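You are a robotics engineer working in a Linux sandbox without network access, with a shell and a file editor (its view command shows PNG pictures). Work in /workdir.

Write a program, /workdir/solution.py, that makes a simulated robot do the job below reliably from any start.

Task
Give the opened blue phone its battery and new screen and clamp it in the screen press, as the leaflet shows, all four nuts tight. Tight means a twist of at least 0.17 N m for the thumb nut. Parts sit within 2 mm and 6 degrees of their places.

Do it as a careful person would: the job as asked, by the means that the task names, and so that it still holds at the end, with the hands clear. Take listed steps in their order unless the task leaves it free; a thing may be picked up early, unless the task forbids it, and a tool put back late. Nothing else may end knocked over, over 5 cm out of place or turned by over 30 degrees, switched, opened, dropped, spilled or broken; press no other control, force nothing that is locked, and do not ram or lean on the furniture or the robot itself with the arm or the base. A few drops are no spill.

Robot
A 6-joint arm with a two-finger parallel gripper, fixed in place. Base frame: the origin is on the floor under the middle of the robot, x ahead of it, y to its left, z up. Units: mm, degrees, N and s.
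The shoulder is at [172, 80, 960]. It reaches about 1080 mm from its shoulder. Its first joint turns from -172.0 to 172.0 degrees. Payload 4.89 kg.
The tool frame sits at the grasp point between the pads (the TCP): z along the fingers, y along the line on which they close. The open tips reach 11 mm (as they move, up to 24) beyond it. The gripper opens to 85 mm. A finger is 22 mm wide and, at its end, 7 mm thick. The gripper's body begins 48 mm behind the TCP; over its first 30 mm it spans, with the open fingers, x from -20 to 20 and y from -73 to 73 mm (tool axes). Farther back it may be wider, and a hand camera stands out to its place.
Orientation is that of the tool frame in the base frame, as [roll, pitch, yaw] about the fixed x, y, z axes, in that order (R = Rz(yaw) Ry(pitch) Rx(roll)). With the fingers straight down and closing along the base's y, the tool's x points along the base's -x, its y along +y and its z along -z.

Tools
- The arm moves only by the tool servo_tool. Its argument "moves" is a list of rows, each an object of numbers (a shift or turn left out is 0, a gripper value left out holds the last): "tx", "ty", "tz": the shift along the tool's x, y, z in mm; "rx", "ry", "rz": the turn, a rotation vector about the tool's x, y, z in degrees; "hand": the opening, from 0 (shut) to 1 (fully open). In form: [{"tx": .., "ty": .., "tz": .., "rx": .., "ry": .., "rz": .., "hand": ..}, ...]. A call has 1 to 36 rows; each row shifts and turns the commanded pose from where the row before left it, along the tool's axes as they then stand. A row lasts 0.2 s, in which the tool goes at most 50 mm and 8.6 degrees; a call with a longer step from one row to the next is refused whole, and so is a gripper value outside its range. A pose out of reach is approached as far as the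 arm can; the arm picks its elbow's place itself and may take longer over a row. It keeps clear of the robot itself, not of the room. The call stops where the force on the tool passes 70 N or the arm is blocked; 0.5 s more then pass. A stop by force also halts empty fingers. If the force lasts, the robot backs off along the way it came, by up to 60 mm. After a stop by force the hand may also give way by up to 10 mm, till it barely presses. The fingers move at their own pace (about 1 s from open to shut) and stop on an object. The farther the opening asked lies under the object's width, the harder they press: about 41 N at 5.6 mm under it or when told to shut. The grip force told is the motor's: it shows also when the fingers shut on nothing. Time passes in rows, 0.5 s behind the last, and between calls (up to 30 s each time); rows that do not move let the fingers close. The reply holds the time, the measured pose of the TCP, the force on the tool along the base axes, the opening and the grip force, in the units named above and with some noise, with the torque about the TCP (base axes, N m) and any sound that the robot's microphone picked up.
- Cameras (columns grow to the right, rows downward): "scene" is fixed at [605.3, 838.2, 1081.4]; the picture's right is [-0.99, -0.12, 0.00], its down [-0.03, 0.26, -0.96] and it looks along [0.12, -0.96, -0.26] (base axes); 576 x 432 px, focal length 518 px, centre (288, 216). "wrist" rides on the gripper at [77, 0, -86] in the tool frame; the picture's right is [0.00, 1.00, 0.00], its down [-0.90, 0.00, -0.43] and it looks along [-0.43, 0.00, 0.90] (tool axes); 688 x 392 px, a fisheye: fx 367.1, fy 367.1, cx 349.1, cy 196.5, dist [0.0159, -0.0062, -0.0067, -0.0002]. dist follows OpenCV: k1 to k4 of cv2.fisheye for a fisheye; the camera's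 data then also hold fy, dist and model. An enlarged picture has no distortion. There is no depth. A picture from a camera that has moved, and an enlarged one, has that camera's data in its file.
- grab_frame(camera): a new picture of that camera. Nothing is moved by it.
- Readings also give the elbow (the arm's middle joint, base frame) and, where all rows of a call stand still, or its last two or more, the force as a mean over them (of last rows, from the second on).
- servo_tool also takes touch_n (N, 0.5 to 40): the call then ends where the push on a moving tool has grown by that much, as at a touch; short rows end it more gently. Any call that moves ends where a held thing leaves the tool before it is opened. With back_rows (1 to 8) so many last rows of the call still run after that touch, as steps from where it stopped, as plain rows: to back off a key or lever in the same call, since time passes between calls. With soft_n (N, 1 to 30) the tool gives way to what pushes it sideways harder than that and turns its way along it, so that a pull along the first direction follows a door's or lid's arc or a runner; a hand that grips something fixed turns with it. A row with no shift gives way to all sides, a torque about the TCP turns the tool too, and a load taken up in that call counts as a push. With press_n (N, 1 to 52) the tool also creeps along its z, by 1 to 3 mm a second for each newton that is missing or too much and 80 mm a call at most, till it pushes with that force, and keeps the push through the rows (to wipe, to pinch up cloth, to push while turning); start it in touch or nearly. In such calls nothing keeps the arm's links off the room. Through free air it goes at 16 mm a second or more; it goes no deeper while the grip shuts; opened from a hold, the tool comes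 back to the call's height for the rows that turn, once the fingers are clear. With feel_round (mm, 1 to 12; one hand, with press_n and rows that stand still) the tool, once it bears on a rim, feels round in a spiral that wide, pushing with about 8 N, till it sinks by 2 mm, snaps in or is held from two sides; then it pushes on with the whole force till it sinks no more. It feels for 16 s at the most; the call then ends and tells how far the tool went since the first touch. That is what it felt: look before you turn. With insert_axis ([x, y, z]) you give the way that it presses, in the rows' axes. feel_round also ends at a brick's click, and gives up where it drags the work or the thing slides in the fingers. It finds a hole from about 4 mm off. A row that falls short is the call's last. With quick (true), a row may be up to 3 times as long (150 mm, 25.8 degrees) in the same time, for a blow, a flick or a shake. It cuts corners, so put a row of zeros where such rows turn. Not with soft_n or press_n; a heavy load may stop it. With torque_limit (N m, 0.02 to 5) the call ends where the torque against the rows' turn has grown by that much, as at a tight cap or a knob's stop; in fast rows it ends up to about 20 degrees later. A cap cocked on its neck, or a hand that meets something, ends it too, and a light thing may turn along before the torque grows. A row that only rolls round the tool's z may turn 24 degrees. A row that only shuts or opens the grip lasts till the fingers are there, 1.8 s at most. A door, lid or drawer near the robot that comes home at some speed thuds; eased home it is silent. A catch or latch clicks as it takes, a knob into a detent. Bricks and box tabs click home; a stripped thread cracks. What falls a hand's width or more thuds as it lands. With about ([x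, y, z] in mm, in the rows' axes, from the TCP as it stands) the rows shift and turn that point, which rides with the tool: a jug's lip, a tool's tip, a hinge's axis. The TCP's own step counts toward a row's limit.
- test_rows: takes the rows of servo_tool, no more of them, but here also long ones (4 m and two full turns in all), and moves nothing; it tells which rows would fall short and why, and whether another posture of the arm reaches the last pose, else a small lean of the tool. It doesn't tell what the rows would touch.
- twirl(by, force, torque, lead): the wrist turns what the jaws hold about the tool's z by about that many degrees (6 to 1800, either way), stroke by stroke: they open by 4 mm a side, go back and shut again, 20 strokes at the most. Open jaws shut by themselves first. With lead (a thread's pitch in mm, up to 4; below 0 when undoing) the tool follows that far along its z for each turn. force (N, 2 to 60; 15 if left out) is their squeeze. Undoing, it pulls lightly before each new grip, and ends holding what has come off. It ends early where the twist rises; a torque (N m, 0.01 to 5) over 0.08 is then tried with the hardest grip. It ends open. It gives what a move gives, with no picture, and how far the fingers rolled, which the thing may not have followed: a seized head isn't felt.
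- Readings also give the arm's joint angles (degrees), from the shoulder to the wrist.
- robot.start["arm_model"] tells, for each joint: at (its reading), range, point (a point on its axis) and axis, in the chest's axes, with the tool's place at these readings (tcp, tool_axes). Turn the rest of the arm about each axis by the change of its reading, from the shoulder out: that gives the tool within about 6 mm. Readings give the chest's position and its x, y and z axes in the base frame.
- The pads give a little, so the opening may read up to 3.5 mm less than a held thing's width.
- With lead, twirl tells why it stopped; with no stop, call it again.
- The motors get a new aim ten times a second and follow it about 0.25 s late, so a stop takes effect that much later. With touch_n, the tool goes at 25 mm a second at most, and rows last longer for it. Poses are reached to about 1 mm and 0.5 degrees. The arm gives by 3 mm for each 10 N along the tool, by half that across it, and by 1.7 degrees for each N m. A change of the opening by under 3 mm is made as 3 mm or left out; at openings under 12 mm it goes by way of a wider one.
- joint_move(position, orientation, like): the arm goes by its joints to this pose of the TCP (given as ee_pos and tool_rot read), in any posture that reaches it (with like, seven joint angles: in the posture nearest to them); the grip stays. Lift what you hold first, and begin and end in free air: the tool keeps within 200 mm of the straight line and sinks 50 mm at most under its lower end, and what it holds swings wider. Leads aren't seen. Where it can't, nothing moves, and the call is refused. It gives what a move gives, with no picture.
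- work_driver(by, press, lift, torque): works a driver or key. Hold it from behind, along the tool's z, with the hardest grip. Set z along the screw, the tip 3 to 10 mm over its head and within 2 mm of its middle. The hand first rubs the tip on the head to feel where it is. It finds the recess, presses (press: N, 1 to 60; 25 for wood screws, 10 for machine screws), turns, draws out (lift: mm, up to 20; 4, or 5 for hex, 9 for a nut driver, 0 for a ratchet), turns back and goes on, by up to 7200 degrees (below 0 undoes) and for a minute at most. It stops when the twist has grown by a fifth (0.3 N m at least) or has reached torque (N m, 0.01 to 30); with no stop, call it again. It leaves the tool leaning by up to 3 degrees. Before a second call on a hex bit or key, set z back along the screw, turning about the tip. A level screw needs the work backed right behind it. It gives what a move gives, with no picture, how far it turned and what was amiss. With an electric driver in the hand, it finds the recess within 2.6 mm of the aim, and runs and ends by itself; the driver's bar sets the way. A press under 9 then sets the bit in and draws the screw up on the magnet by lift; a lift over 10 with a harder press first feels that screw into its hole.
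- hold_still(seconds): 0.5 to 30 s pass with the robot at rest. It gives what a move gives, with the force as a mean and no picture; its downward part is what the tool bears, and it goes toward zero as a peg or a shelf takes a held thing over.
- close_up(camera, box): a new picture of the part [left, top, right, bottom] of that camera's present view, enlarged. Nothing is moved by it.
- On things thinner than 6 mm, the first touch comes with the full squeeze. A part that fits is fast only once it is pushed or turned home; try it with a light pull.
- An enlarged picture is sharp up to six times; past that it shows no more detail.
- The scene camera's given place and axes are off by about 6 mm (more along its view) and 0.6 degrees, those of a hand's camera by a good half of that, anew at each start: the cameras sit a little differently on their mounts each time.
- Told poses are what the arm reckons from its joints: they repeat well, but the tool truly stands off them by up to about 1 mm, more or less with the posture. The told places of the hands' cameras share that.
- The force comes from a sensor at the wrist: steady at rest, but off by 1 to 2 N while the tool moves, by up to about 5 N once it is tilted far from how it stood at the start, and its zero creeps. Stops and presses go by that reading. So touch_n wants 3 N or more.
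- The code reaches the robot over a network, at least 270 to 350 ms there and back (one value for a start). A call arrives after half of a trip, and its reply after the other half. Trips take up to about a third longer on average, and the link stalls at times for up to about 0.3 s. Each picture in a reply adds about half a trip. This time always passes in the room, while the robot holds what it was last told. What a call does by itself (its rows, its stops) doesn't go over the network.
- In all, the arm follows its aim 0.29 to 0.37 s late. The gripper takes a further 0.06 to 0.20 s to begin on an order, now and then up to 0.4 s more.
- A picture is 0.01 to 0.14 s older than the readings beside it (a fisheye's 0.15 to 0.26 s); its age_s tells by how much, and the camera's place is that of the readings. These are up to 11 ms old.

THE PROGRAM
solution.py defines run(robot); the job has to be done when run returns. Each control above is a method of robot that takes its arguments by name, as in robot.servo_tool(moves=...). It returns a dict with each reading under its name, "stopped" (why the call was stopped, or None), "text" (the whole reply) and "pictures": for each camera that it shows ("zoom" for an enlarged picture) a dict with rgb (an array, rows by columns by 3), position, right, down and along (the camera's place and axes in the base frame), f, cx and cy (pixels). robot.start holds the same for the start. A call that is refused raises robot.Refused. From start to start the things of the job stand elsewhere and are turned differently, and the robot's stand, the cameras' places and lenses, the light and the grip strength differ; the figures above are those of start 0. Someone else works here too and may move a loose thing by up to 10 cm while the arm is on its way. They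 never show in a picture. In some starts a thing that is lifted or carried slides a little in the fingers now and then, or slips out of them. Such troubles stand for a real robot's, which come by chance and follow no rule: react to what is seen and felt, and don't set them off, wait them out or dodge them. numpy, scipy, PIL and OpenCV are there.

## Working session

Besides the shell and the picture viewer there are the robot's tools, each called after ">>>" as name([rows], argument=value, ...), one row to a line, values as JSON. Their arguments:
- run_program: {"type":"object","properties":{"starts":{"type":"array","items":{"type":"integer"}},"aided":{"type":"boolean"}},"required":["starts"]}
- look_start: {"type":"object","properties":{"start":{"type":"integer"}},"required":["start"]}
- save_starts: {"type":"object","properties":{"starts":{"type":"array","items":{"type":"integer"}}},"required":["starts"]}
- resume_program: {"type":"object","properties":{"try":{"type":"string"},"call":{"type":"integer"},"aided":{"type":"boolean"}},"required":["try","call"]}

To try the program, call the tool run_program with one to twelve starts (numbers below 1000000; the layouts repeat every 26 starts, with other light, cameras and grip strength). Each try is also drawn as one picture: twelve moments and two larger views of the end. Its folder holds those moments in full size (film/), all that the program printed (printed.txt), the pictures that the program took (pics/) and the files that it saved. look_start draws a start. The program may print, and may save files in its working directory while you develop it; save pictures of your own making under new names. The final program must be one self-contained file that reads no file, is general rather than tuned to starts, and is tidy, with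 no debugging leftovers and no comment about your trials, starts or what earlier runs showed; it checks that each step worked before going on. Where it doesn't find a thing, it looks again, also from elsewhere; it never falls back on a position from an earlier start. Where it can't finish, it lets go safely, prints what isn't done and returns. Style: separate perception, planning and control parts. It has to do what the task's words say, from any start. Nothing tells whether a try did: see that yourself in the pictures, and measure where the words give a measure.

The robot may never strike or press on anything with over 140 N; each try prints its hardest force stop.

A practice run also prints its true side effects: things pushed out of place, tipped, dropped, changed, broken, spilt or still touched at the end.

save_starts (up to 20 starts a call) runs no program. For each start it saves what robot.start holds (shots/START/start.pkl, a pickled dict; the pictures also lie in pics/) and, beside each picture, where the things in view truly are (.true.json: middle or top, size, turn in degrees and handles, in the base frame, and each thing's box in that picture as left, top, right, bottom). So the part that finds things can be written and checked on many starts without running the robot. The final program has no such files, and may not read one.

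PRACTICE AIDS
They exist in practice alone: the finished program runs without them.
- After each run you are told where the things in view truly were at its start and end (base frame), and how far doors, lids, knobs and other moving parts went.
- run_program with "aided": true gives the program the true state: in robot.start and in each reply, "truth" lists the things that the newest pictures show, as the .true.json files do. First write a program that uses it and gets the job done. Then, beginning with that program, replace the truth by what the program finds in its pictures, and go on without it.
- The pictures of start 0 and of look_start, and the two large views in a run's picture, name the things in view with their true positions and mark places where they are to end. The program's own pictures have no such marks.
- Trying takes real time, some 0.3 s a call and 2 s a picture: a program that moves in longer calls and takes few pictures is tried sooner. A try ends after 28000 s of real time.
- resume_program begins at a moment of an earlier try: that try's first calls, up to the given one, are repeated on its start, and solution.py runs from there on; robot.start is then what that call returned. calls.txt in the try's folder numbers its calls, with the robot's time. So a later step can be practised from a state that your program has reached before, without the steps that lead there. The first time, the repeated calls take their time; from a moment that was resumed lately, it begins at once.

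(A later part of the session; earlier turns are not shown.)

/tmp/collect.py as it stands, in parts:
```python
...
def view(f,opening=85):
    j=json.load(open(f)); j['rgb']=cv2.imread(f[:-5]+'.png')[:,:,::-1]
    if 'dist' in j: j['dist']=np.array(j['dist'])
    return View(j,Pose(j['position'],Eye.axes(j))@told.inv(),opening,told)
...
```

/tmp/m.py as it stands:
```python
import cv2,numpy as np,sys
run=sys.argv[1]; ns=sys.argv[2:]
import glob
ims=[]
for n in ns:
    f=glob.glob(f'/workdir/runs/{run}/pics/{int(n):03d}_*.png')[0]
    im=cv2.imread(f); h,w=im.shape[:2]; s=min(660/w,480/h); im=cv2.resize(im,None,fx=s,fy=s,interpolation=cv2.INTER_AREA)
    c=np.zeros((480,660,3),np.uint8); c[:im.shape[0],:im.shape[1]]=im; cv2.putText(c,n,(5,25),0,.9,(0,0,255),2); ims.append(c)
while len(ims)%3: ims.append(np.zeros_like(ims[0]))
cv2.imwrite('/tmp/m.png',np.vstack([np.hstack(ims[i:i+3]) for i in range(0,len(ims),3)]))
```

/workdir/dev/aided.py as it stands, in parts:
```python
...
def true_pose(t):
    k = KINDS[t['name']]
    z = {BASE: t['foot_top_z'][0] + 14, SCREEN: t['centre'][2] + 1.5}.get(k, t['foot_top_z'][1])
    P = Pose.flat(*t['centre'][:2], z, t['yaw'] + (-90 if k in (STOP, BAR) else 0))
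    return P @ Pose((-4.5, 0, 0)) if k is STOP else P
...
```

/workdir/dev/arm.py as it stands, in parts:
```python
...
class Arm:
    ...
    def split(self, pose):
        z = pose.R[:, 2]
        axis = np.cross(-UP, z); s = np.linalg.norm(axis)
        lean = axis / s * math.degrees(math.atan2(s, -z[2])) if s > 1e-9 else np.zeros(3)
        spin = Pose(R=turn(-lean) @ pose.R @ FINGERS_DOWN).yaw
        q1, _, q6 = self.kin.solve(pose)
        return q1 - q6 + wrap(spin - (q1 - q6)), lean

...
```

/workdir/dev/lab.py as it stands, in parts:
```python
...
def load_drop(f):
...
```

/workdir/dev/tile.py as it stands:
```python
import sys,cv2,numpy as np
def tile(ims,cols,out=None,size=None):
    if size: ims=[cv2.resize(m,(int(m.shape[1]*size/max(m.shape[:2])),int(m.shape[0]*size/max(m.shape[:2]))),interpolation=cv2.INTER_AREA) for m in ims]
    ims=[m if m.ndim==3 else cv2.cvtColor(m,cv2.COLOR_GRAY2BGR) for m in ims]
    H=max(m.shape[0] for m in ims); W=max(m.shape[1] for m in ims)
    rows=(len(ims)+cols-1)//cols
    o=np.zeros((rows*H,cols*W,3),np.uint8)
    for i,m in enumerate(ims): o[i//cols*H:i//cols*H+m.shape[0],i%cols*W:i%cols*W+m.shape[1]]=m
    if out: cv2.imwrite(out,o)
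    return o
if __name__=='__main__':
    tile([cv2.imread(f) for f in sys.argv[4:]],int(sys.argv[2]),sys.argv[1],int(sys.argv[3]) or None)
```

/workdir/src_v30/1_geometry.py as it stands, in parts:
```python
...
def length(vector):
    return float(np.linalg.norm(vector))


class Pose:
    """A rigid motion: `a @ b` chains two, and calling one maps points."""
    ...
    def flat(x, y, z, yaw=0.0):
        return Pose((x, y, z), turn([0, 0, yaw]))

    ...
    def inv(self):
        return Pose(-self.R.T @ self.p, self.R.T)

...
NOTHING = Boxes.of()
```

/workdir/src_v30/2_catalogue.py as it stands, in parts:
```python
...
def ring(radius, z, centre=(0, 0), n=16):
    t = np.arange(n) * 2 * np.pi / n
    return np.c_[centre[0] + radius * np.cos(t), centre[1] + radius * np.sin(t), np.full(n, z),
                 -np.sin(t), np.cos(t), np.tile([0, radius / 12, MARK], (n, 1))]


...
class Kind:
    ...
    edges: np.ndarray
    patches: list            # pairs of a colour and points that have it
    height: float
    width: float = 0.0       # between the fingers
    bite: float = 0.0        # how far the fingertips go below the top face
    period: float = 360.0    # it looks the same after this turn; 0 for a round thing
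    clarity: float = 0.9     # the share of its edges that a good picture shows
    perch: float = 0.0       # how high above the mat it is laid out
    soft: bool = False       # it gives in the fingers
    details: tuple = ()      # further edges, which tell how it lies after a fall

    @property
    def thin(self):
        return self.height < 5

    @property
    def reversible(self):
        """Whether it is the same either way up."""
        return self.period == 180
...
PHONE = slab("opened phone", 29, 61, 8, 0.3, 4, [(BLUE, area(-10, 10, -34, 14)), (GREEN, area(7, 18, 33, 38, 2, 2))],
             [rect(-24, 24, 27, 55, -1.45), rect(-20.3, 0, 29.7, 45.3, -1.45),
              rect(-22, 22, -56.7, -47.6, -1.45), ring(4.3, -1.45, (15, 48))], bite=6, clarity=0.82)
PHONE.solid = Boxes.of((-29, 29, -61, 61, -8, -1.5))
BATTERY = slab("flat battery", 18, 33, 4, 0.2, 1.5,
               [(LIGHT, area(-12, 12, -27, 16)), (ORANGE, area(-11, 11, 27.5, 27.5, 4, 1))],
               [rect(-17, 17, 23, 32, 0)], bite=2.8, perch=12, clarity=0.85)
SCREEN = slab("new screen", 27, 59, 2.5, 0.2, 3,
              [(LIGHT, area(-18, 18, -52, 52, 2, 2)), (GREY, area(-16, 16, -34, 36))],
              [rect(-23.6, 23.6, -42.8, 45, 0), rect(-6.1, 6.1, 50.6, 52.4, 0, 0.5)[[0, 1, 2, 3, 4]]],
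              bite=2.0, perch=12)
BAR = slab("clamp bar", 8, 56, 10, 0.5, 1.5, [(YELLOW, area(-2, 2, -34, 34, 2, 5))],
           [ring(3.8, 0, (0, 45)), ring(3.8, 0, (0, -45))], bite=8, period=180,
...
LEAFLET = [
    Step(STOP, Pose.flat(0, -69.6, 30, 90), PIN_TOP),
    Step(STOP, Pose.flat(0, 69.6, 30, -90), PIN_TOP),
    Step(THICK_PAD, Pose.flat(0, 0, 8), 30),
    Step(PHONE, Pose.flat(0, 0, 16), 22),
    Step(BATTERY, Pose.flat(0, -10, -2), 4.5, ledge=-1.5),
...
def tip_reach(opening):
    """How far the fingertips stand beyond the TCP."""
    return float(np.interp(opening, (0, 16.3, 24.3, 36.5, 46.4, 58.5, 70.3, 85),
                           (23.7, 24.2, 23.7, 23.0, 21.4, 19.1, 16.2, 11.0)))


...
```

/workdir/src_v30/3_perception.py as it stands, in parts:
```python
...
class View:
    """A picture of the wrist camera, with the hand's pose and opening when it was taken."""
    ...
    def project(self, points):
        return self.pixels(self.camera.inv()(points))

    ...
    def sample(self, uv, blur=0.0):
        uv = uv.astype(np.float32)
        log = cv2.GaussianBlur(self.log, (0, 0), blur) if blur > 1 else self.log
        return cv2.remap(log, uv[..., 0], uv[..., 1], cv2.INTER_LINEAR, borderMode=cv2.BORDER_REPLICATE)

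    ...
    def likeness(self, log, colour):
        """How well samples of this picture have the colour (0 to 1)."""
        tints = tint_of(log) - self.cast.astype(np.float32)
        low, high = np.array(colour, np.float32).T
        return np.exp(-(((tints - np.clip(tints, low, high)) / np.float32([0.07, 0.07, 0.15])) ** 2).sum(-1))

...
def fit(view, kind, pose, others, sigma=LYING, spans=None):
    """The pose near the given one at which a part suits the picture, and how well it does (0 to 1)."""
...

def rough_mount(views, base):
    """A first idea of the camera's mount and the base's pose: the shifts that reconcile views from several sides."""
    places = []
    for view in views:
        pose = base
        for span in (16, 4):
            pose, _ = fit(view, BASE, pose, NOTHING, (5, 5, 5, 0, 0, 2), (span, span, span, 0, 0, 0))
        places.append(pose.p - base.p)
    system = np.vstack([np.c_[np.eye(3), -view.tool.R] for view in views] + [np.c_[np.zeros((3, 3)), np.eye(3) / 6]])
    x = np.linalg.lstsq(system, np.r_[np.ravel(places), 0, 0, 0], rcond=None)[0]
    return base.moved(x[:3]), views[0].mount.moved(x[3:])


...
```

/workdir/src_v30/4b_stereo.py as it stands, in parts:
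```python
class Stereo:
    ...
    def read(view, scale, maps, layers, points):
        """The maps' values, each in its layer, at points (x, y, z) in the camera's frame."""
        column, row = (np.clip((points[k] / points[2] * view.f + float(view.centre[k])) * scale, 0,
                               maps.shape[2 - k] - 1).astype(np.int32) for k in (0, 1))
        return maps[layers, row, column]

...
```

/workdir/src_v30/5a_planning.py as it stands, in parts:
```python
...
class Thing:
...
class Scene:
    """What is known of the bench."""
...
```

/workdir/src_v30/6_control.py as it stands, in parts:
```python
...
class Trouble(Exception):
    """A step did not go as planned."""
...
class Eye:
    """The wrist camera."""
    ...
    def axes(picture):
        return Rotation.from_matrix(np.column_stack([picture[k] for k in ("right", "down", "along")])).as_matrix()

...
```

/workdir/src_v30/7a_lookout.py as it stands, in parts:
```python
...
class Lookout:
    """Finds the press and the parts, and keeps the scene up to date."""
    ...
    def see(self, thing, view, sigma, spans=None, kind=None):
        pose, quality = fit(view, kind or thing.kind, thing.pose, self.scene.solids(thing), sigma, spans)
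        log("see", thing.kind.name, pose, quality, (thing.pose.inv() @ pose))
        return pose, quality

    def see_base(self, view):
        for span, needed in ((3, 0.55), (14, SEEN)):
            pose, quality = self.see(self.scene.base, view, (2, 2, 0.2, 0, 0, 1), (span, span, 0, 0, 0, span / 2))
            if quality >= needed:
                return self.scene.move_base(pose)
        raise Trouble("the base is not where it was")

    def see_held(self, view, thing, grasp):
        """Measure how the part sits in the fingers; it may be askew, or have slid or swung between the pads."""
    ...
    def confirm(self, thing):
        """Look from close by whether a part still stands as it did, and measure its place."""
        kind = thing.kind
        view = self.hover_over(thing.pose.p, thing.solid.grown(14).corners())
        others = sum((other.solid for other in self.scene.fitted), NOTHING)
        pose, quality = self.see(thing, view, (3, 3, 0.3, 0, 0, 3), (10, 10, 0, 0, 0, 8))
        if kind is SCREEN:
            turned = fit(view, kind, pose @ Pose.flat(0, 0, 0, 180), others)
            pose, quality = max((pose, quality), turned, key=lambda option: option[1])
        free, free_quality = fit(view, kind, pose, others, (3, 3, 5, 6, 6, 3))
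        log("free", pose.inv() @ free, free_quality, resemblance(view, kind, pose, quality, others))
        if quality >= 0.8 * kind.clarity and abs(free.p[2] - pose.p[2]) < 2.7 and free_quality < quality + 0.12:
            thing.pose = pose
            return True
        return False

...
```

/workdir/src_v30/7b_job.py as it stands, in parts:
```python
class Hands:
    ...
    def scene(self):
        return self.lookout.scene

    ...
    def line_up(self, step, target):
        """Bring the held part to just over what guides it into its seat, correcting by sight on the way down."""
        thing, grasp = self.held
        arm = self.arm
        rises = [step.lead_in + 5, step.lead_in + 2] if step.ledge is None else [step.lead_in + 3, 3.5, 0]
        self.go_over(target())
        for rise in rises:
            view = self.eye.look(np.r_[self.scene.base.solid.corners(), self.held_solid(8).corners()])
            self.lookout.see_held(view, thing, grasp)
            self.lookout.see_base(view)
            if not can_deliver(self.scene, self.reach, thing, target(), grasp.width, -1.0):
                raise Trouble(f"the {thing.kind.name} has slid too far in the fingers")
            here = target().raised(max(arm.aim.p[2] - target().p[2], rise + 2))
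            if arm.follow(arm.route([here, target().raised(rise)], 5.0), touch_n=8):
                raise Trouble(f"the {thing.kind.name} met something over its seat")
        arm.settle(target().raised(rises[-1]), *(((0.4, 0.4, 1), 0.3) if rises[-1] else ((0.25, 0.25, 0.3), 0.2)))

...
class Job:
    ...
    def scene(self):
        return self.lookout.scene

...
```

```bash
cd /workdir; (ls runs | grep -E "^034" | xargs -P 1 -n1 env OMP_NUM_THREADS=1 OPENBLAS_NUM_THREADS=1 python3 /tmp/collect.py > /tmp/col34.txt 2>&1 &) 
cat > /tmp/slit.py <<'E'
exec(open('/workdir/dev/lab.py').read())
cv2.setNumThreads(1)
def mk(o):
    j=json.load(open(o['f'])); j['rgb']=cv2.imread(o['f'][:-5]+'.png')[:,:,::-1]
    return View(j,Pose(*o['tool']),o['opening'],Pose(*o['mount']))
def slit_contrast(view, pose):
    """How much darker than the white frame beside it the darkest line across the screen's +y end is."""
    ys=np.arange(48.5,55,0.25); xs=np.r_[-12,-11,-10,np.arange(-4,4.1,1),10,11,12]
    points=pose(np.stack(np.broadcast_arrays(xs[None],ys[:,None],0.0),-1).reshape(-1,3))
    grey=view.sample(view.project(points).reshape(len(ys),len(xs),2)).mean(2)
    return (np.minimum(grey[:,:3].mean(1),grey[:,-3:].mean(1))-grey[:,3:-3].mean(1)).max()
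if __name__=='__main__':
  for p in sorted(glob.glob('/tmp/col/*.pkl')):
    O=pickle.load(open(p,'rb')); s=''
    for o in O:
        v=mk(o); a,b=[Pose(x[0],x[1]) for x in o['fits']]
        T=Pose.flat(0,0,0,180)
        s+=f" {o['name'][0]} {slit_contrast(v,a):.2f}/{slit_contrast(v,a@T):.2f},{slit_contrast(v,b@T):.2f}/{slit_contrast(v,b):.2f}"
        if o is O[0] and o['name']=='laid':
            t=fit(v,SCREEN,b@T,NOTHING); s+=f" [wrong {o['fits'][1][2]:.2f} dy {(a.inv()@b).p[1]:.1f} turned {t[1]:.2f}]"
    print(p[9:-4],s)
E
python3 /tmp/slit.py
```

```text
038_start100  l 1.02/0.07,1.02/0.07 [wrong 0.83 dy -0.0 turned 0.98] l 1.05/0.24,1.05/0.26 h 1.15/0.29,1.15/0.25 h 1.11/0.25,1.12/0.26 h 1.16/0.22,1.16/0.26 s 1.10/0.25,1.10/0.25
038_start101  l 1.09/0.19,1.09/0.12 [wrong 0.78 dy 2.2 turned 0.98] l 1.13/0.25,1.13/0.26 h 1.14/0.27,1.15/0.23 h 1.16/0.26,1.17/0.23 h 1.13/0.20,1.15/0.22 s 1.10/0.22,1.10/0.21
038_start78  l 0.99/0.11,0.99/0.11 [wrong 0.84 dy -0.0 turned 0.95] l 1.06/0.16,1.06/0.19 h 0.96/0.19,0.99/0.20 h 0.94/0.21,0.91/0.21 h 0.89/0.20,0.89/0.20 s 0.96/0.15,0.96/0.17
038_start79  l 1.05/0.19,1.05/0.20 [wrong 0.81 dy -0.0 turned 0.97] l 1.12/0.27,1.12/0.23 h 1.16/0.26,1.16/0.22 h 1.10/0.25,1.09/0.24 h 1.02/0.19,1.03/0.22 s 1.17/0.21,1.16/0.21
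038_start80  l 0.99/0.07,0.99/0.07 [wrong 0.84 dy -0.0 turned 0.96] l 1.07/0.16,1.09/0.18 h 0.95/0.20,0.97/0.19 h 0.97/0.19,0.94/0.18 h 0.94/0.20,0.93/0.20 s 1.00/0.17,1.01/0.18
038_start81  l 1.09/0.13,1.09/0.14 [wrong 0.82 dy -0.0 turned 0.97] l 1.11/0.16,1.11/0.21 h 1.14/0.25,1.14/0.22 h 1.13/0.25,1.11/0.21 h 1.10/0.21,1.12/0.20 s 1.15/0.21,1.15/0.19
038_start82  l 1.11/0.25,1.11/0.26 [wrong 0.81 dy -0.0 turned 0.97] l 0.85/0.18,0.85/0.18 h 1.09/0.16,1.09/0.16 h 1.09/0.12,1.08/0.14 h 1.07/0.12,1.06/0.11 s 0.89/0.15,0.90/0.15
038_start83  l 1.03/0.16,1.03/0.16 [wrong 0.80 dy -0.0 turned 0.94] l 1.05/0.17,1.06/0.16 h 0.20/0.94,0.19/0.94 h 0.20/0.89,0.20/0.91 h 0.18/0.85,0.20/0.87 s 0.18/1.04,0.17/1.01
038_start96  l 1.08/0.14,1.08/0.15 [wrong 0.79 dy 2.2 turned 0.98] l 1.13/0.23,1.13/0.26 h 1.09/0.22,1.09/0.22 h 1.10/0.23,1.07/0.23 h 1.04/0.21,1.05/0.23 s 1.11/0.20,1.09/0.20
038_start97  l 1.09/0.14,1.09/0.08 [wrong 0.79 dy 2.2 turned 0.98] l 1.14/0.23,1.14/0.25 h 1.08/0.24,1.08/0.24 h 1.09/0.23,1.06/0.24 h 1.05/0.20,1.08/0.22 s 1.15/0.20,1.15/0.19
038_start98  l 1.07/0.14,1.07/0.14 [wrong 0.85 dy -0.0 turned 0.98] l 1.11/0.22,1.11/0.25 h 1.14/0.25,1.14/0.25 h 1.15/0.21,1.13/0.25 h 1.16/0.19,1.13/0.22 s 1.14/0.23,1.14/0.22
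038_start99  l 1.01/0.04,1.01/0.03 [wrong 0.82 dy 2.2 turned 0.74] l 1.07/0.26,1.07/0.22 h 1.12/0.24,1.12/0.23 h 1.15/0.23,1.12/0.21 h 1.13/0.23,1.11/0.25 s 1.05/0.23,1.05/0.23
```

```bash
cd /workdir; sed -n 46,88p solution.py; sed -n 653,662p solution.py; sed -n 796,853p solution.py; sed -n 1085,1089p solution.py; cat /tmp/col34.txt; cat build.sh; python3 - <<'E'
import glob,pickle,collections
c=collections.Counter()
for f in glob.glob('/workdir/runs/*/drop*.pkl'):
    d=pickle.load(open(f,'rb')); c[d['kind']]+=1
print(c)
E
```

```text
class Pose:
    """A rigid motion: `a @ b` chains two, and calling one maps points."""

    def __init__(self, p=(0, 0, 0), R=None):
        self.p = np.array(p, float)
        self.R = np.eye(3) if R is None else np.array(R, float)

    @staticmethod
    def flat(x, y, z, yaw=0.0):
        return Pose((x, y, z), turn([0, 0, yaw]))

    def __matmul__(self, other):
        return Pose(self.p + self.R @ other.p, self.R @ other.R)

    def __call__(self, points):
        return np.asarray(points, float) @ self.R.T + self.p

    def inv(self):
        return Pose(-self.R.T @ self.p, self.R.T)

    def moved(self, shift):
        return Pose(self.p + shift, self.R)

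    def raised(self, rise):
        return self.moved(UP * rise)

    def nudged(self, step):
        """The pose after a shift step[:3] and a turn step[3:] in its own axes."""
        return self @ Pose(step[:3], turn(step[3:6]))

    @property
    def yaw(self):
        return math.degrees(math.atan2(self.R[1, 0], self.R[0, 0]))

    @property
    def tilt(self):
        return math.degrees(math.acos(np.clip(self.R[2, 2], -1, 1)))

    @property
    def level(self):
        return self.tilt < 0.1


def resemblance(view, kind, pose, quality, others):
    """How sure it is that a fit shows this kind: by its edges, its colours, and how much of it is in sight."""
    in_sight = view.shows(pose(kind.edges[kind.edges[:, 7] == CREST, :3]), others).mean()
    tints = []
    for colour, points in kind.patches:
        likeness = view.likeness(view.sample(view.project(pose(points))[None])[0], colour)
        tints.append(np.where(view.shows(pose(points), others), likeness, 0.5).mean())
    return quality / kind.clarity * (0.3 + 0.7 * min(tints)) * (0.3 + 0.7 * in_sight)


    def candidates(self, radius):
        """A few unlike poses that suit the views well, by a search from coarse to fine."""
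        middles, turns = self.scatter(radius, 2000 * (15 + int(radius)))
        scores = np.concatenate([self.scores(0, middles[k:k + 2000], turns[k:k + 2000])
                                 for k in range(0, len(middles), 2000)])
        for level, count, stride, rounds in self.STAGES:
            best = np.argsort(-scores)[:count]
            middles, turns = middles[best], turns[best]
            scores = self.climb(level, middles, turns, stride * self.cell, rounds)
        chosen = []
        for k in np.argsort(-scores):
            if all(length(middles[k] - middles[j]) > 5 or abs(turns[k, :, 2] @ turns[j, :, 2]) < 0.95 for j in chosen):
                chosen.append(k)
        return [Pose(middles[k], turns[k]) @ Pose(-self.kind.centre) for k in chosen[:4]]

    def refine(self, pose):
        """The best fit near the given pose, and how sure it is by its edges, its colours and what it rests on."""
        kind = self.kind
        for reaches in ((2, 1.5, 1), (1, 0.6, 0.6)):
            seen = [(view, visible_edges(view, kind, pose, self.others)) for view in self.views]
            seen = [(view, edges) for view, edges in seen if len(edges) >= 12]
            if len(seen) < 2:
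                return 0.0, pose
            places = [view.camera.inv() @ pose for view, _ in seen]
            x, quality = register(seen, lambda x: [place.nudged(x).moved([*x[6 + 2 * k:8 + 2 * k], 0])
                                                   for k, place in enumerate(places)],
                                  np.r_[3, 3, 3, 6, 6, 6 * (kind.period > 0), [VIEW_ERROR] * 2 * len(seen)], reaches)
            pose = pose.nudged(x)
        at = pose(kind.centre)[None], pose.R[None]
        heights = self.heights(kind.edges[:, :3] - kind.centre, *at)
        doubt = (0.3 * np.clip(-heights - 1.5, 0, 2).mean() + 0.04 * np.clip(heights.min() - 1.5, 0, 2)
                 + 0.02 * (pose.R[2, 2] < 0))
        return quality / kind.clarity * (0.3 + 0.7 * self.looks(1, *at)[1][0]) - doubt, pose

    def sightings(self, radius, guess=None):
        """Pairs of a resemblance and a pose, the surest first; each is also tried the other ways round and up."""
        found = [self.refine(self.kind.turned(pose, way))
                 for pose in self.candidates(radius) + ([guess] if guess else []) for way in 180 * np.eye(4, 3)]
        expected = [0.03 * (guess is not None and pose.R[:, 2] @ guess.R[:, 2] > 0.9) for _, pose in found]
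        return sorted(((score + bonus, tidied(self.kind, pose, self.floor))
                       for (score, pose), bonus in zip(found, expected)), key=lambda sighting: -sighting[0])


def tidied(kind, pose, floor):
    """The pose with the top up where that is all the same, and level or on the mat where it is nearly so."""
    if kind.reversible and pose.R[2, 2] < 0:
        pose = kind.turned(pose, (0, 180, 0))
    if pose.R[2, 2] > 0 and np.abs(pose.R[2, :2]) @ kind.halves[:2] < 1.5:
        pose = Pose.flat(*pose(kind.centre), pose.yaw) @ Pose(-kind.centre)
    above = kind.solid.at(pose).bottom - floor
    return pose.raised(-above) if above < 1.5 else pose

# ======================================================================================
# Planning
# ======================================================================================

APPROACH = 28.0     # how far the hand comes in along its fingers to a part that lies awkwardly

def alike(kind, pose):
    """The poses that cannot be told from this one."""
    return [pose @ Pose.flat(0, 0, 0, yaw) for yaw in np.arange(0, 360, kind.period or 30)]


034_start84 l217:0.97/0.81 l220:0.96/0.82 l246:0.98/0.83 l248:0.94/0.82 l252:0.63/0.49 h258:0.96/0.79 h260:0.94/0.79 h262:0.96/0.80 s273:0.90/0.80
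034_start85 l153:0.97/0.82 l157:0.93/0.79 h170:0.89/0.76 h172:0.89/0.78 h174:0.88/0.77 s182:0.90/0.80
034_start86 l163:0.95/0.76 l166:0.96/0.76 h171:0.94/0.79 h173:0.96/0.81 h175:0.96/0.81 s182:0.90/0.79
#!/bin/bash
# usage: build.sh [extra dev files...]   (none: the clean program)
cd /workdir
if [ $# = 0 ]; then cat src/[0-9]*.py | grep -vE '^\s+log\(' > solution.py; else cat src/[0-9]*.py > solution.py; fi
for f in "$@"; do cat dev/$f.py >> solution.py; done
python -m py_compile solution.py && wc -l solution.py
Counter({'thumb nut': 40, 'clamp bar': 19, 'press plate': 9, 'flat battery': 6, 'top pad': 6, 'new screen': 6, 'end stop': 5, 'opened phone': 5, 'thick pad': 2})
```

```bash
cd /workdir; python3 - <<'E'
import re
def sub(f,a,b):
    s=open(f).read(); assert s.count(a)==1,(f,a,s.count(a)); open(f,'w').write(s.replace(a,b))
sub('src/2_catalogue.py',"""    soft: bool = False       # it gives in the fingers
""","""    soft: bool = False       # it gives in the fingers
    marked: bool = False     # only a mark at its +y end tells its two ends apart
""")
sub('src/2_catalogue.py',"ring(4.3, -1.45, (15, 48))], bite=6, clarity=0.82)","ring(4.3, -1.45, (15, 48))], bite=6, clarity=0.82, marked=True)")
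sub('src/2_catalogue.py',"bite=2.8, perch=12, clarity=0.85)","bite=2.8, perch=12, clarity=0.85, marked=True)")
sub('src/2_catalogue.py',"""              bite=2.0, perch=12)
""","""              bite=2.0, perch=12, marked=True)
# Rows of points across the screen's speaker slit; the outer ones lie on the white frame.
SLIT_ROWS = np.array([[(x, y, 0) for x in (-11, *range(-4, 5), 11)] for y in np.arange(48.5, 55, 0.25)])
END_FOR_END = Pose.flat(0, 0, 0, 180)
""")
sub('src/3_perception.py',"""def rough_mount(""",'''def end_mark(view, kind, pose):
    """How clearly (about 0 to 1) the mark shows at a part's +y end: the screen's slit, else the last colour patch."""
    if kind is SCREEN:
        grey = view.sample(view.project(pose(SLIT_ROWS))).mean(2)
        return (grey[:, [0, -1]].min(1) - grey[:, 1:-1].mean(1)).max()
    colour, points = kind.patches[-1]
    return view.likeness(view.sample(view.project(pose(points))[None]), colour).mean()


def is_backwards(view, kind, pose):
    """Whether a part that lies face up shows its mark at the other end than this pose has it."""
    return (kind.marked and pose.tilt < 45
            and end_mark(view, kind, pose @ END_FOR_END) > end_mark(view, kind, pose) + 0.3)


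def rough_mount(''')
sub('src/4b_stereo.py',"""                 + 0.02 * (pose.R[2, 2] < 0))""","""                 + 0.02 * (pose.R[2, 2] < 0) + 0.3 * np.mean([is_backwards(view, kind, pose) for view, _ in seen]))""")
sub('src/7a_lookout.py',"""        if kind is SCREEN:
            turned = fit(view, kind, pose @ Pose.flat(0, 0, 0, 180), others)
            pose, quality = max((pose, quality), turned, key=lambda option: option[1])
""","""        if is_backwards(view, kind, pose):
            thing.pose = pose @ END_FOR_END
            pose, quality = self.see(thing, view, (3, 3, 0.3, 0, 0, 3), (5, 5, 0, 0, 0, 3))
""")
sub('src/7b_job.py',"""            self.lookout.see_held(view, thing, grasp)
            self.lookout.see_base(view)
""","""            self.lookout.see_held(view, thing, grasp)
            if is_backwards(view, thing.kind, thing.pose):
                raise Trouble(f"the {thing.kind.name} is the wrong way round in the fingers")
            self.lookout.see_base(view)
""")
E
diff -r src src_v30; awk 'length>120{print FILENAME": "FNR}' src/*.py
cat > /tmp/t1.py <<'E'
exec(open('/workdir/dev/lab.py').read())
cv2.setNumThreads(1)
def mk(o):
    j=json.load(open(o['f'])); j['rgb']=cv2.imread(o['f'][:-5]+'.png')[:,:,::-1]
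    return View(j,Pose(*o['tool']),o['opening'],Pose(*o['mount']))
rng=np.random.default_rng(0); bad=0; n=0; margins=[]
for p in sorted(glob.glob('/tmp/col/*.pkl')):
    O=pickle.load(open(p,'rb'))
    for o in O:
        v=mk(o); x=max(o['fits'],key=lambda x:x[2]); a=Pose(x[0],x[1])
        m=end_mark(v,SCREEN,a)-end_mark(v,SCREEN,a@END_FOR_END); margins.append(m)
        if m<0.5: print('low',o['f'],o['name'],round(m,2),x[2])
        if o is O[0] and o['name']=='laid':
            for k in range(4):
                L=Lookout.__new__(Lookout); L.scene=Scene(Pose((0,0,756))); L.hover_over=lambda *a,v=v:v
                t=Thing(SCREEN,a@Pose.flat(*rng.normal(0,2,2),0,180*(k>0)+rng.normal(0,1.5))); L.scene.things.append(t)
                ok=L.confirm(t); d=a.inv()@t.pose; n+=1
                if not ok or length(d.p)>0.5 or abs(d.yaw)>0.5: bad+=1; print(p,k,ok,d)
print(n,bad,len(margins),np.percentile(margins,[0,1,50,100]))
E
python3 /tmp/t1.py; cat /tmp/col34.txt
```

```text
diff -r src/2_catalogue.py src_v30/2_catalogue.py
84d83
<     marked: bool = False     # only a mark at its +y end tells its two ends apart
157c156
<               rect(-22, 22, -56.7, -47.6, -1.45), ring(4.3, -1.45, (15, 48))], bite=6, clarity=0.82, marked=True)
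---
>               rect(-22, 22, -56.7, -47.6, -1.45), ring(4.3, -1.45, (15, 48))], bite=6, clarity=0.82)
161c160
<                [rect(-17, 17, 23, 32, 0)], bite=2.8, perch=12, clarity=0.85, marked=True)
---
>                [rect(-17, 17, 23, 32, 0)], bite=2.8, perch=12, clarity=0.85)
165,168c164
<               bite=2.0, perch=12, marked=True)
< # Rows of points across the screen's speaker slit; the outer ones lie on the white frame.
< SLIT_ROWS = np.array([[(x, y, 0) for x in (-11, *range(-4, 5), 11)] for y in np.arange(48.5, 55, 0.25)])
< END_FOR_END = Pose.flat(0, 0, 0, 180)
---
>               bite=2.0, perch=12)
diff -r src/3_perception.py src_v30/3_perception.py
178,192d177
< def end_mark(view, kind, pose):
<     """How clearly (about 0 to 1) the mark shows at a part's +y end: the screen's slit, else the last colour patch."""
<     if kind is SCREEN:
<         grey = view.sample(view.project(pose(SLIT_ROWS))).mean(2)
<         return (grey[:, [0, -1]].min(1) - grey[:, 1:-1].mean(1)).max()
<     colour, points = kind.patches[-1]
<     return view.likeness(view.sample(view.project(pose(points))[None]), colour).mean()
< 
< 
< def is_backwards(view, kind, pose):
<     """Whether a part that lies face up shows its mark at the other end than this pose has it."""
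<     return (kind.marked and pose.tilt < 45
<             and end_mark(view, kind, pose @ END_FOR_END) > end_mark(view, kind, pose) + 0.3)
< 
< 
diff -r src/4b_stereo.py src_v30/4b_stereo.py
139c139
<                  + 0.02 * (pose.R[2, 2] < 0) + 0.3 * np.mean([is_backwards(view, kind, pose) for view, _ in seen]))
---
>                  + 0.02 * (pose.R[2, 2] < 0))
diff -r src/7a_lookout.py src_v30/7a_lookout.py
144,146c144,146
<         if is_backwards(view, kind, pose):
<             thing.pose = pose @ END_FOR_END
<             pose, quality = self.see(thing, view, (3, 3, 0.3, 0, 0, 3), (5, 5, 0, 0, 0, 3))
---
>         if kind is SCREEN:
>             turned = fit(view, kind, pose @ Pose.flat(0, 0, 0, 180), others)
>             pose, quality = max((pose, quality), turned, key=lambda option: option[1])
diff -r src/7b_job.py src_v30/7b_job.py
140,141d139
<             if is_backwards(view, thing.kind, thing.pose):
<                 raise Trouble(f"the {thing.kind.name} is the wrong way round in the fingers")
src/7a_lookout.py: 217
src/7b_job.py: 341
src/7b_job.py: 356
low /workdir/runs/034_start87/pics/214_zoom.json seated 0.12 0.9692365865092921
low /workdir/runs/034_start88/pics/170_zoom.json held -0.05 0.6101318428661027
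low /workdir/runs/034_start88/pics/171_zoom.json held -0.04 0.6024623168406783
68 0 113 [-0.05 -0.02  0.88  1.  ]
034_start84 l217:0.97/0.81 l220:0.96/0.82 l246:0.98/0.83 l248:0.94/0.82 l252:0.63/0.49 h258:0.96/0.79 h260:0.94/0.79 h262:0.96/0.80 s273:0.90/0.80
034_start85 l153:0.97/0.82 l157:0.93/0.79 h170:0.89/0.76 h172:0.89/0.78 h174:0.88/0.77 s182:0.90/0.80
034_start86 l163:0.95/0.76 l166:0.96/0.76 h171:0.94/0.79 h173:0.96/0.81 h175:0.96/0.81 s182:0.90/0.79
034_start87 l182:0.97/0.78 l185:0.95/0.81 h192:0.87/0.74 h194:0.88/0.76 h196:0.85/0.67 s214:0.97/0.81
034_start88 h170:0.61/0.60 h171:0.60/0.60 l224:0.97/0.83 l227:0.94/0.81 h231:0.91/0.79 h233:0.93/0.80 h236:0.95/0.81 s250:0.91/0.82
034_start89 l287:0.98/0.86 l290:0.97/0.83 h298:0.95/0.68 h300:0.97/0.66 h302:0.97/0.67 s320:0.92/0.80
034_start90 l175:0.96/0.81 l178:0.96/0.82 h183:0.94/0.77 h185:0.95/0.80 h187:0.96/0.79 s197:0.85/0.78
```

```bash
cd /workdir; cat > /tmp/t2.py <<'E'
exec(open('/workdir/dev/lab.py').read())
cv2.setNumThreads(1)
for f in sorted(glob.glob('/workdir/runs/*/drop*.pkl')):
    if pickle.load(open(f,'rb'))['kind'] not in ('new screen','flat battery','opened phone'): continue
    d=load_drop(f); k=d['k']
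    if not d['true']: print(d['name'],'no truth'); continue
    t=d['true'][0]; p=true_pose(t)
    out=[]
    for v in d['views'][:6]:
        pp,q=fit(v,k,p,NOTHING,(2,2,1,1,1,2)); out.append(f"{end_mark(v,k,pp):.2f}/{end_mark(v,k,pp@END_FOR_END):.2f}({q:.2f})")
    print(d['name'],k.name,f'tilt {p.tilt:.0f}',' '.join(out))
E
python3 /tmp/t2.py; grep -n "def true_pose" -A14 dev/aided.py
```

```text
0:04 flat battery tilt 0 1.00/0.00(0.96) 1.00/0.00(0.77) 0.98/0.00(0.64)
0:09 new screen tilt 0 0.99/0.14(0.93) 0.97/0.00(0.89) 0.18/0.13(0.70)
1:04 opened phone tilt 0 1.00/0.00(0.39) 1.00/0.00(0.37) 1.00/0.00(0.49)
1:06 new screen tilt 0 0.49/0.11(0.46) 0.62/0.14(0.47) 0.78/0.11(0.30)
1:08 flat battery tilt 0 0.98/0.00(0.80) 1.00/0.00(0.61) 1.00/0.00(0.56)
11:01 new screen tilt 0 1.02/0.12(0.96) 0.94/0.10(0.97) 0.65/0.12(0.83)
11:08 flat battery tilt 0 1.00/0.00(0.54) 0.99/0.00(0.40) 0.61/0.00(0.48)
11:12 opened phone tilt 0 0.50/0.00(0.22) 0.26/0.00(0.17) 0.00/0.00(0.18)
4:07 flat battery tilt 0 0.87/0.00(0.41) 1.00/0.00(0.37) 1.00/0.05(0.33)
4:10 new screen tilt 0 1.18/0.16(0.89) 0.96/0.13(0.89) 0.79/0.09(0.83)
4:12 opened phone tilt 0 0.81/0.00(0.83) 0.90/0.00(0.57) 0.76/0.00(0.67)
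5:00 new screen tilt 0 0.68/-0.24(0.17) -0.57/-0.53(0.17) -1.13/-0.16(0.21)
5:01 opened phone tilt 0 0.50/0.00(0.24) 0.50/0.00(0.19) 0.00/0.00(0.28)
5:08 flat battery tilt 0 0.00/0.00(0.60) 0.00/0.00(0.46) 0.00/0.00(0.65)
6:00 opened phone tilt 0 0.95/0.00(0.79) 0.83/0.00(0.55) 0.78/0.00(0.56)
6:01 new screen tilt 0 0.77/0.15(0.54) 0.96/0.12(0.40) 0.90/0.12(0.34)
6:10 flat battery tilt 0 1.00/0.00(0.81) 1.00/0.00(0.97) 1.00/0.00(0.87)
3:def true_pose(t):
4-    k = KINDS[t['name']]
5-    z = {BASE: t['foot_top_z'][0] + 14, SCREEN: t['centre'][2] + 1.5}.get(k, t['foot_top_z'][1])
6-    P = Pose.flat(*t['centre'][:2], z, t['yaw'] + (-90 if k in (STOP, BAR) else 0))
7-    return P @ Pose((-4.5, 0, 0)) if k is STOP else P
8-def aided_stock(self):
9-    sc = self.scene; sc.things = [t for t in sc.things if t.fitted]
10-    for pose in self.outposts():
11-        self.arm.travel(pose, pose.p[2], FULL_OPENING)
12-        r = self.arm.robot.grab_frame(camera='wrist'); v = self.eye.view(r['pictures']['wrist'])
13-        DBG['s'] = DBG.get('s', 0) + 1
14-        pickle.dump(dict(pic=r['pictures']['wrist'], tool=(v.tool.p, v.tool.R), mount=(v.mount.p, v.mount.R), opening=v.opening, truth=r['truth'], base=(sc.base.pose.p, sc.base.pose.R)), open(f"s{DBG['s']:02d}.pkl", 'wb'))
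15-        for t in r['truth'] + (self.arm.robot.start['truth'] if DBG['s'] == 5 else []):
16-            if t['name'] in KINDS and t['name'] != 'press base':
17-                P = true_pose(t).raised(sc.mat - 742)
```

```bash
cd /workdir; python3 /tmp/m.py 034_start87 214 196 185; cat > /tmp/t3.py <<'E'
exec(open('/workdir/dev/lab.py').read())
cv2.setNumThreads(1)
num=lambda f:int(f.split('/')[-1].split('_')[0])
for p in sorted(glob.glob('/tmp/col/038*.pkl'))[int(sys.argv[1])::2]:
    O=pickle.load(open(p,'rb')); o=O[0]; S=o['run'].split('start')[1]
    st=pickle.load(open(f'/workdir/shots/{S}/start.pkl','rb'))
    pose0=Pose(st['ee_pos'],Rotation.from_euler('xyz',st['tool_rot'],degrees=True).as_matrix()); lens=st['pictures']['wrist']
    told=pose0.inv()@Pose(lens['position'],Eye.axes(lens))
    s=[x for x in O if x['name']=='seated'][0]; x=max(s['fits'],key=lambda x:x[2]); scr=Pose(x[0],x[1])
    if S=='83': scr=scr@END_FOR_END
    ph=scr@LEAFLET[5].seat.inv(); out=''
    for f in sorted(glob.glob(f"/workdir/runs/{o['run']}/pics/*_zoom.json"),key=num)[5:]:
        if num(f)>=num(o['f']): break
        j=json.load(open(f)); tool=Pose(j['position'],Eye.axes(j))@told.inv()
        if length((tool.p-ph.p)[:2])>30 or tool.p[2]>ph.p[2]+100: continue
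        j['rgb']=cv2.imread(f[:-5]+'.png')[:,:,::-1]
        for k,seat in ((PHONE,ph),(BATTERY,ph@LEAFLET[4].seat)):
            v=View(j,tool,k.width,Pose(*o['mount']))
            pp,q=fit(v,k,Pose(np.r_[seat.p[:2],tool.p[2]-tip_reach(k.width)+k.bite],seat.R),NOTHING,(3,3,1,1,1,2),(4,4,0,0,0,0))
            if q>0.66: out+=f" {k.name[-5:]}{num(f)} {end_mark(v,k,pp):.2f}/{end_mark(v,k,pp@END_FOR_END):.2f}({q:.2f})"
    print(S,out)
E
(OMP_NUM_THREADS=1 python3 /tmp/t3.py 0 & OMP_NUM_THREADS=1 python3 /tmp/t3.py 1; wait); sed -n 217p src/7a_lookout.py; sed -n '341p;356p' src/7b_job.py
```

```text
100  phone174 1.00/0.00(0.93) phone176 1.00/0.00(0.94) ttery197 1.00/0.00(0.89) ttery199 1.00/0.00(0.94) ttery201 1.00/0.00(0.92)
78  phone156 1.00/0.00(0.89) phone158 1.00/0.00(0.89) ttery176 1.00/0.00(0.95) ttery179 1.00/0.00(0.87) ttery181 1.00/0.00(0.91)
80  phone132 1.00/0.00(0.86) phone134 1.00/0.00(0.75) ttery158 1.00/0.00(0.89) ttery160 1.00/0.00(0.85) ttery162 1.00/0.00(0.85)
82  phone139 0.84/0.00(0.93) phone141 0.86/0.00(0.93) ttery159 1.00/0.00(0.97) ttery161 1.00/0.00(0.92) ttery163 1.00/0.00(0.97)
96  phone160 1.00/0.00(0.90) phone162 1.00/0.00(0.90) ttery181 1.00/0.00(0.91) ttery183 1.00/0.00(0.87) ttery185 1.00/0.00(0.87)
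98  phone145 1.00/0.00(0.90) phone148 1.00/0.00(0.92) ttery166 1.00/0.00(0.97) ttery169 1.00/0.00(0.88) ttery171 1.00/0.00(0.97)
101  ttery187 1.00/0.00(0.96) ttery189 1.00/0.00(0.93) ttery191 1.00/0.00(0.94)
79  phone140 1.00/0.00(0.93) phone142 1.00/0.00(0.93) ttery163 1.00/0.00(0.97) ttery166 1.00/0.00(0.92) ttery168 1.00/0.00(0.95)
81  phone143 0.83/0.00(0.87) phone145 0.83/0.00(0.89) ttery164 1.00/0.00(0.93) ttery166 1.00/0.00(0.88) ttery168 1.00/0.00(0.91)
83  phone203 1.00/0.00(0.86) phone205 1.00/0.00(0.86) ttery222 1.00/0.00(0.92) ttery224 1.00/0.00(0.83) ttery226 1.00/0.00(0.88)
97  phone129 0.89/0.00(0.90) phone131 0.89/0.00(0.93) ttery160 1.00/0.00(0.95) ttery163 1.00/0.00(0.90) ttery165 1.00/0.00(0.94)
99  phone131 1.00/0.00(0.92) phone133 1.00/0.00(0.78) ttery157 1.00/0.00(0.97) ttery159 1.00/0.00(0.93) ttery161 1.00/0.00(0.97)
            log("stock", [(t.kind.name, round(float(t.score), 2), t.pose.p.round()) for t in scene.things if not t.fitted])
            log("plan park", step.kind.name, spin_and_lean(way[0].tool), way[0].tool.p, way[0].slack, way[0].aside, way[1])
            log("plan rescue", step.kind.name, "w", way[0].width, "bite", way[0].bite, "slack", way[0].slack, spin_and_lean(way[0].arrival(thing.pose)), spin_and_lean(way[1]), way[2], round(way[2].tilt))
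```

View /tmp/m.png

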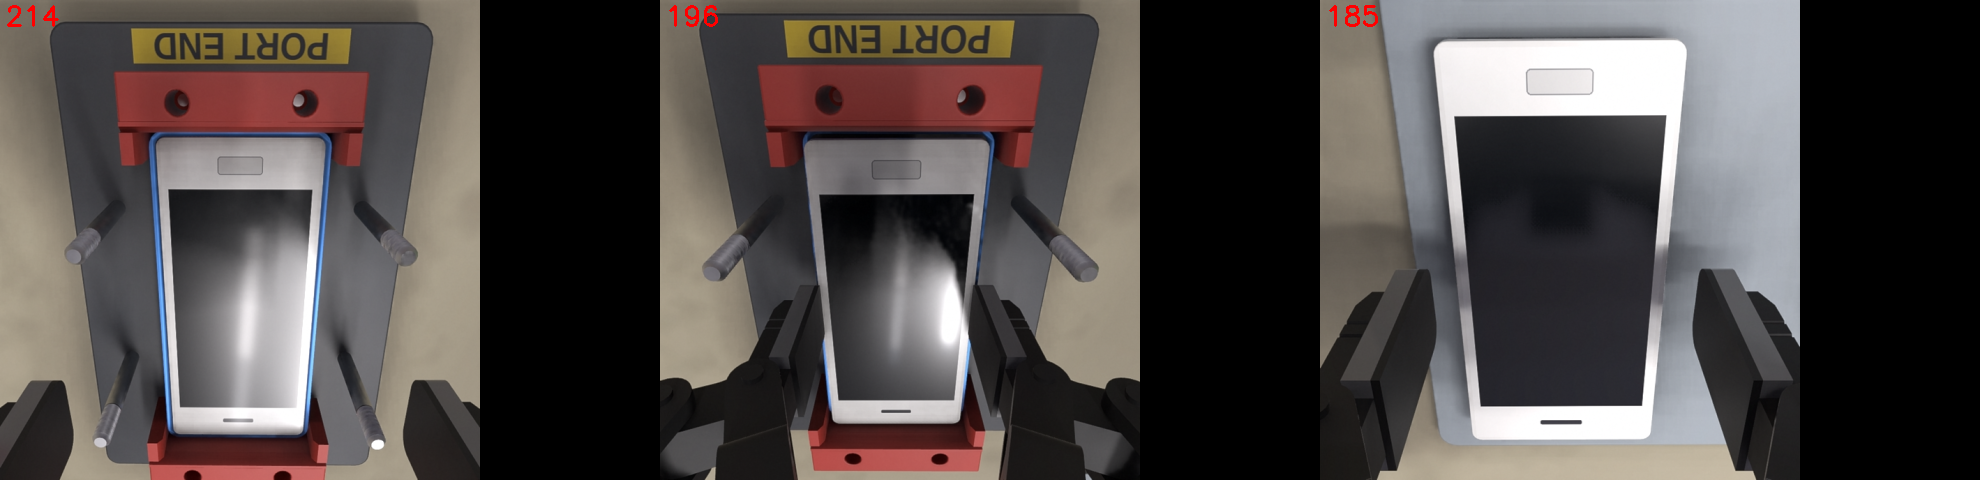

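```bash
cd /workdir; python3 - <<'E'
def sub(f,a,b):
    s=open(f).read(); assert s.count(a)==1,(f,a,s.count(a)); open(f,'w').write(s.replace(a,b))
sub('src/7a_lookout.py',"""        if is_backwards(view, kind, pose):
            thing.pose = pose @ END_FOR_END
            pose, quality = self.see(thing, view, (3, 3, 0.3, 0, 0, 3), (5, 5, 0, 0, 0, 3))
""","""        if kind.marked:
            turned = fit(view, kind, pose @ END_FOR_END, others, (3, 3, 0.3, 0, 0, 3), (5, 5, 0, 0, 0, 3))
            pose, quality = max((pose, quality), turned, key=lambda way: way[1] + end_mark(view, kind, way[0]))
""")
E
cat > /tmp/t4.py <<'E'
exec(open('/workdir/dev/lab.py').read())
cv2.setNumThreads(1)
num=lambda f:int(f.split('/')[-1].split('_')[0])
rng=np.random.default_rng(int(sys.argv[1])); bad=0; n=0
def conf(v,k,a):
    global n,bad
    for j in range(4):
        L=Lookout.__new__(Lookout); L.scene=Scene(Pose((0,0,756))); L.hover_over=lambda *a,v=v:v
        t=Thing(k,a@Pose.flat(*rng.normal(0,2,2),0,180*(j>0)+rng.normal(0,1.5))); L.scene.things.append(t)
        ok=L.confirm(t); d=a.inv()@t.pose; n+=1
        if not ok or length(d.p)>0.6 or abs(d.yaw)>0.6: bad+=1; print(p,k.name,j,ok,d)
for p in sorted(glob.glob('/tmp/col/*.pkl'))[int(sys.argv[1])::2]:
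    O=pickle.load(open(p,'rb')); o=O[0]; S=o['run'].split('start')[1]
    for o in [o for o in O if o['name']=='laid'][:1]+[o for o in O if o['name']=='seated'][:1]:
        j=json.load(open(o['f'])); j['rgb']=cv2.imread(o['f'][:-5]+'.png')[:,:,::-1]
        x=max(o['fits'],key=lambda x:x[2]); conf(View(j,Pose(*o['tool']),85,Pose(*o['mount'])),SCREEN,Pose(x[0],x[1]))
    st=pickle.load(open(f'/workdir/shots/{S}/start.pkl','rb'))
    pose0=Pose(st['ee_pos'],Rotation.from_euler('xyz',st['tool_rot'],degrees=True).as_matrix()); lens=st['pictures']['wrist']
    told=pose0.inv()@Pose(lens['position'],Eye.axes(lens))
    for k in (PHONE,BATTERY):
        TT=[t for c in('scene','wrist') for t in json.load(open(f'/workdir/shots/{S}/pics/000_{c}.true.json'))['things'] if t['name']==k.name]
        if not TT: continue
        t=true_pose(TT[0])
        for f in sorted(glob.glob(f"/workdir/runs/{o['run']}/pics/*_zoom.json"),key=num)[5:]:
            j=json.load(open(f)); tool=Pose(j['position'],Eye.axes(j))@told.inv()
            if length((tool.p-t.p)[:2])<25:
                j['rgb']=cv2.imread(f[:-5]+'.png')[:,:,::-1]; v=View(j,tool,85,Pose(*o['mount']))
                a,q=fit(v,k,t,NOTHING,(3,3,.3,0,0,3),(5,5,0,0,0,3))
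                if q>0.7: conf(v,k,a); break
print(n,bad)
E
(OMP_NUM_THREADS=1 python3 /tmp/t4.py 0 & OMP_NUM_THREADS=1 python3 /tmp/t4.py 1; wait); cat /tmp/col34.txt | tail -6
```

```text
/tmp/col/034_start95.pkl flat battery 2 False <-0.56 0.97 0.00 r 0.0 0.0 yaw 178.64>
192 1
/tmp/col/034_start90.pkl new screen 0 True <-0.01 0.80 -0.30 r -0.0 0.0 yaw 0.01>
/tmp/col/034_start90.pkl new screen 1 True <-0.00 0.88 -0.25 r -0.0 -0.0 yaw 0.01>
/tmp/col/034_start90.pkl new screen 2 True <-0.00 0.88 -0.25 r -0.0 0.0 yaw 0.01>
/tmp/col/034_start90.pkl new screen 3 True <-0.01 0.90 -0.49 r 0.0 0.0 yaw 0.01>
192 4
034_start90 l175:0.96/0.81 l178:0.96/0.82 h183:0.94/0.77 h185:0.95/0.80 h187:0.96/0.79 s197:0.85/0.78
034_start91 l167:0.96/0.81 l170:0.95/0.75 h195:0.94/0.80 h197:0.94/0.86 h199:0.94/0.86 s218:0.90/0.80
034_start92 l157:0.98/0.82 l160:0.96/0.81 h165:0.94/0.78 h167:0.96/0.81 h169:0.96/0.80 s188:0.91/0.80
034_start93 l194:0.96/0.80 l198:0.96/0.82 h209:0.91/0.77 h211:0.93/0.77 h213:0.94/0.78 s222:0.92/0.76
034_start94 l220:0.97/0.83 l223:0.96/0.82 h283:0.95/0.80 h285:0.95/0.80 h287:0.93/0.77 s292:0.97/0.80
034_start95 l172:0.97/0.84 l176:0.93/0.84 h270:0.95/0.72 h272:0.97/0.87 h274:0.96/0.80 s287:0.98/0.84
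```

```bash
cd /workdir; ./build.sh; cp -r src src_v31; cp solution.py solution_v31.py; md5sum solution.py; awk 'length>120{print FNR}' solution.py; grep -n "log(" solution.py | grep -v "np.log" ; python3 -m pyflakes solution.py 2>/dev/null; diff runs/038_start83/solution.py solution.py; ls runs | grep -E "start(10[2-9]|11[0-9])$"; pgrep -af python
```

```text
2311 solution.py
49454369044648556f2dda1d12297c85  solution.py
221:# A colour is a range each of log(red / green), log(blue / green) and log brightness against the mat's.
245a246
>     marked: bool = False     # only a mark at its +y end tells its two ends apart
318c319
<               rect(-22, 22, -56.7, -47.6, -1.45), ring(4.3, -1.45, (15, 48))], bite=6, clarity=0.82)
---
>               rect(-22, 22, -56.7, -47.6, -1.45), ring(4.3, -1.45, (15, 48))], bite=6, clarity=0.82, marked=True)
322c323
<                [rect(-17, 17, 23, 32, 0)], bite=2.8, perch=12, clarity=0.85)
---
>                [rect(-17, 17, 23, 32, 0)], bite=2.8, perch=12, clarity=0.85, marked=True)
326c327,330
<               bite=2.0, perch=12)
---
>               bite=2.0, perch=12, marked=True)
> # Rows of points across the screen's speaker slit; the outer ones lie on the white frame.
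> SLIT_ROWS = np.array([[(x, y, 0) for x in (-11, *range(-4, 5), 11)] for y in np.arange(48.5, 55, 0.25)])
> END_FOR_END = Pose.flat(0, 0, 0, 180)
573a578,592
> def end_mark(view, kind, pose):
>     """How clearly (about 0 to 1) the mark shows at a part's +y end: the screen's slit, else the last colour patch."""
>     if kind is SCREEN:
>         grey = view.sample(view.project(pose(SLIT_ROWS))).mean(2)
>         return (grey[:, [0, -1]].min(1) - grey[:, 1:-1].mean(1)).max()
>     colour, points = kind.patches[-1]
>     return view.likeness(view.sample(view.project(pose(points))[None]), colour).mean()
> 
> 
> def is_backwards(view, kind, pose):
>     """Whether a part that lies face up shows its mark at the other end than this pose has it."""
>     return (kind.marked and pose.tilt < 45
>             and end_mark(view, kind, pose @ END_FOR_END) > end_mark(view, kind, pose) + 0.3)
> 
> 
827c846
<                  + 0.02 * (pose.R[2, 2] < 0))
---
>                  + 0.02 * (pose.R[2, 2] < 0) + 0.3 * np.mean([is_backwards(view, kind, pose) for view, _ in seen]))
1688,1690c1707,1709
<         if kind is SCREEN:
<             turned = fit(view, kind, pose @ Pose.flat(0, 0, 0, 180), others)
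<             pose, quality = max((pose, quality), turned, key=lambda option: option[1])
---
>         if kind.marked:
>             turned = fit(view, kind, pose @ END_FOR_END, others, (3, 3, 0.3, 0, 0, 3), (5, 5, 0, 0, 0, 3))
>             pose, quality = max((pose, quality), turned, key=lambda way: way[1] + end_mark(view, kind, way[0]))
1921a1941,1942
>             if is_backwards(view, thing.kind, thing.pose):
>                 raise Trouble(f"the {thing.kind.name} is the wrong way round in the fingers")
```

```bash
cd /workdir; grep -n "all_round" solution.py; sed -n 716,736p solution.py
```

```text
268:    def all_round(self):
720:        self.views, self.kind, self.spot, self.floor, self.others = views, kind.all_round, spot, floor, others
    SPAN = 220      # mm; how far about the spot the ground is mapped
    STAGES = (0, 5000, 1.6, 25), (0, 1500, 1.2, 50), (1, 600, 0.6, 70), (2, 200, 0.3, 80)

    def __init__(self, views, kind, spot, floor, others, decoys):
        self.views, self.kind, self.spot, self.floor, self.others = views, kind.all_round, spot, floor, others
        self.decoys = decoys    # known things that look like the part, and are left out of the views
        self.random = np.random.default_rng(0)
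        self.edges = self.random.permutation(self.kind.edges)[:80]
        self.points = np.vstack([points for _, points in kind.patches])
        self.patch = np.concatenate([[k] * len(points) for k, (_, points) in enumerate(kind.patches)])
        solid = kind.solid.grown([-0.15, -0.15, -0.8])
        self.in_sight = np.array([~solid.hide(self.edges[:, :3], 99.0 * np.array(way) + 0.1)
                                  for way in itertools.product(range(-4, 5), repeat=3)]).reshape(9, 9, 9, -1)
        self.ground = np.full((2 * self.SPAN, 2 * self.SPAN), floor, np.float32)
        for corners in sorted(others.corners().reshape(-1, 8, 3), key=lambda corners: corners[:, 2].max()):
            outline = cv2.convexHull(np.int32(corners[:, :2] - spot[:2] + self.SPAN + 0.5))
            cv2.fillConvexPoly(self.ground, outline, np.sort(corners[:, 2])[4])
        self.ground = cv2.erode(self.ground, np.ones((3, 3)))
        self.cell = 1.5 + length(kind.halves) / 45
        self.levels = [[self.maps(view, self.cell * share) for view in views] for share in (1, 0.55, 0.3)]
```

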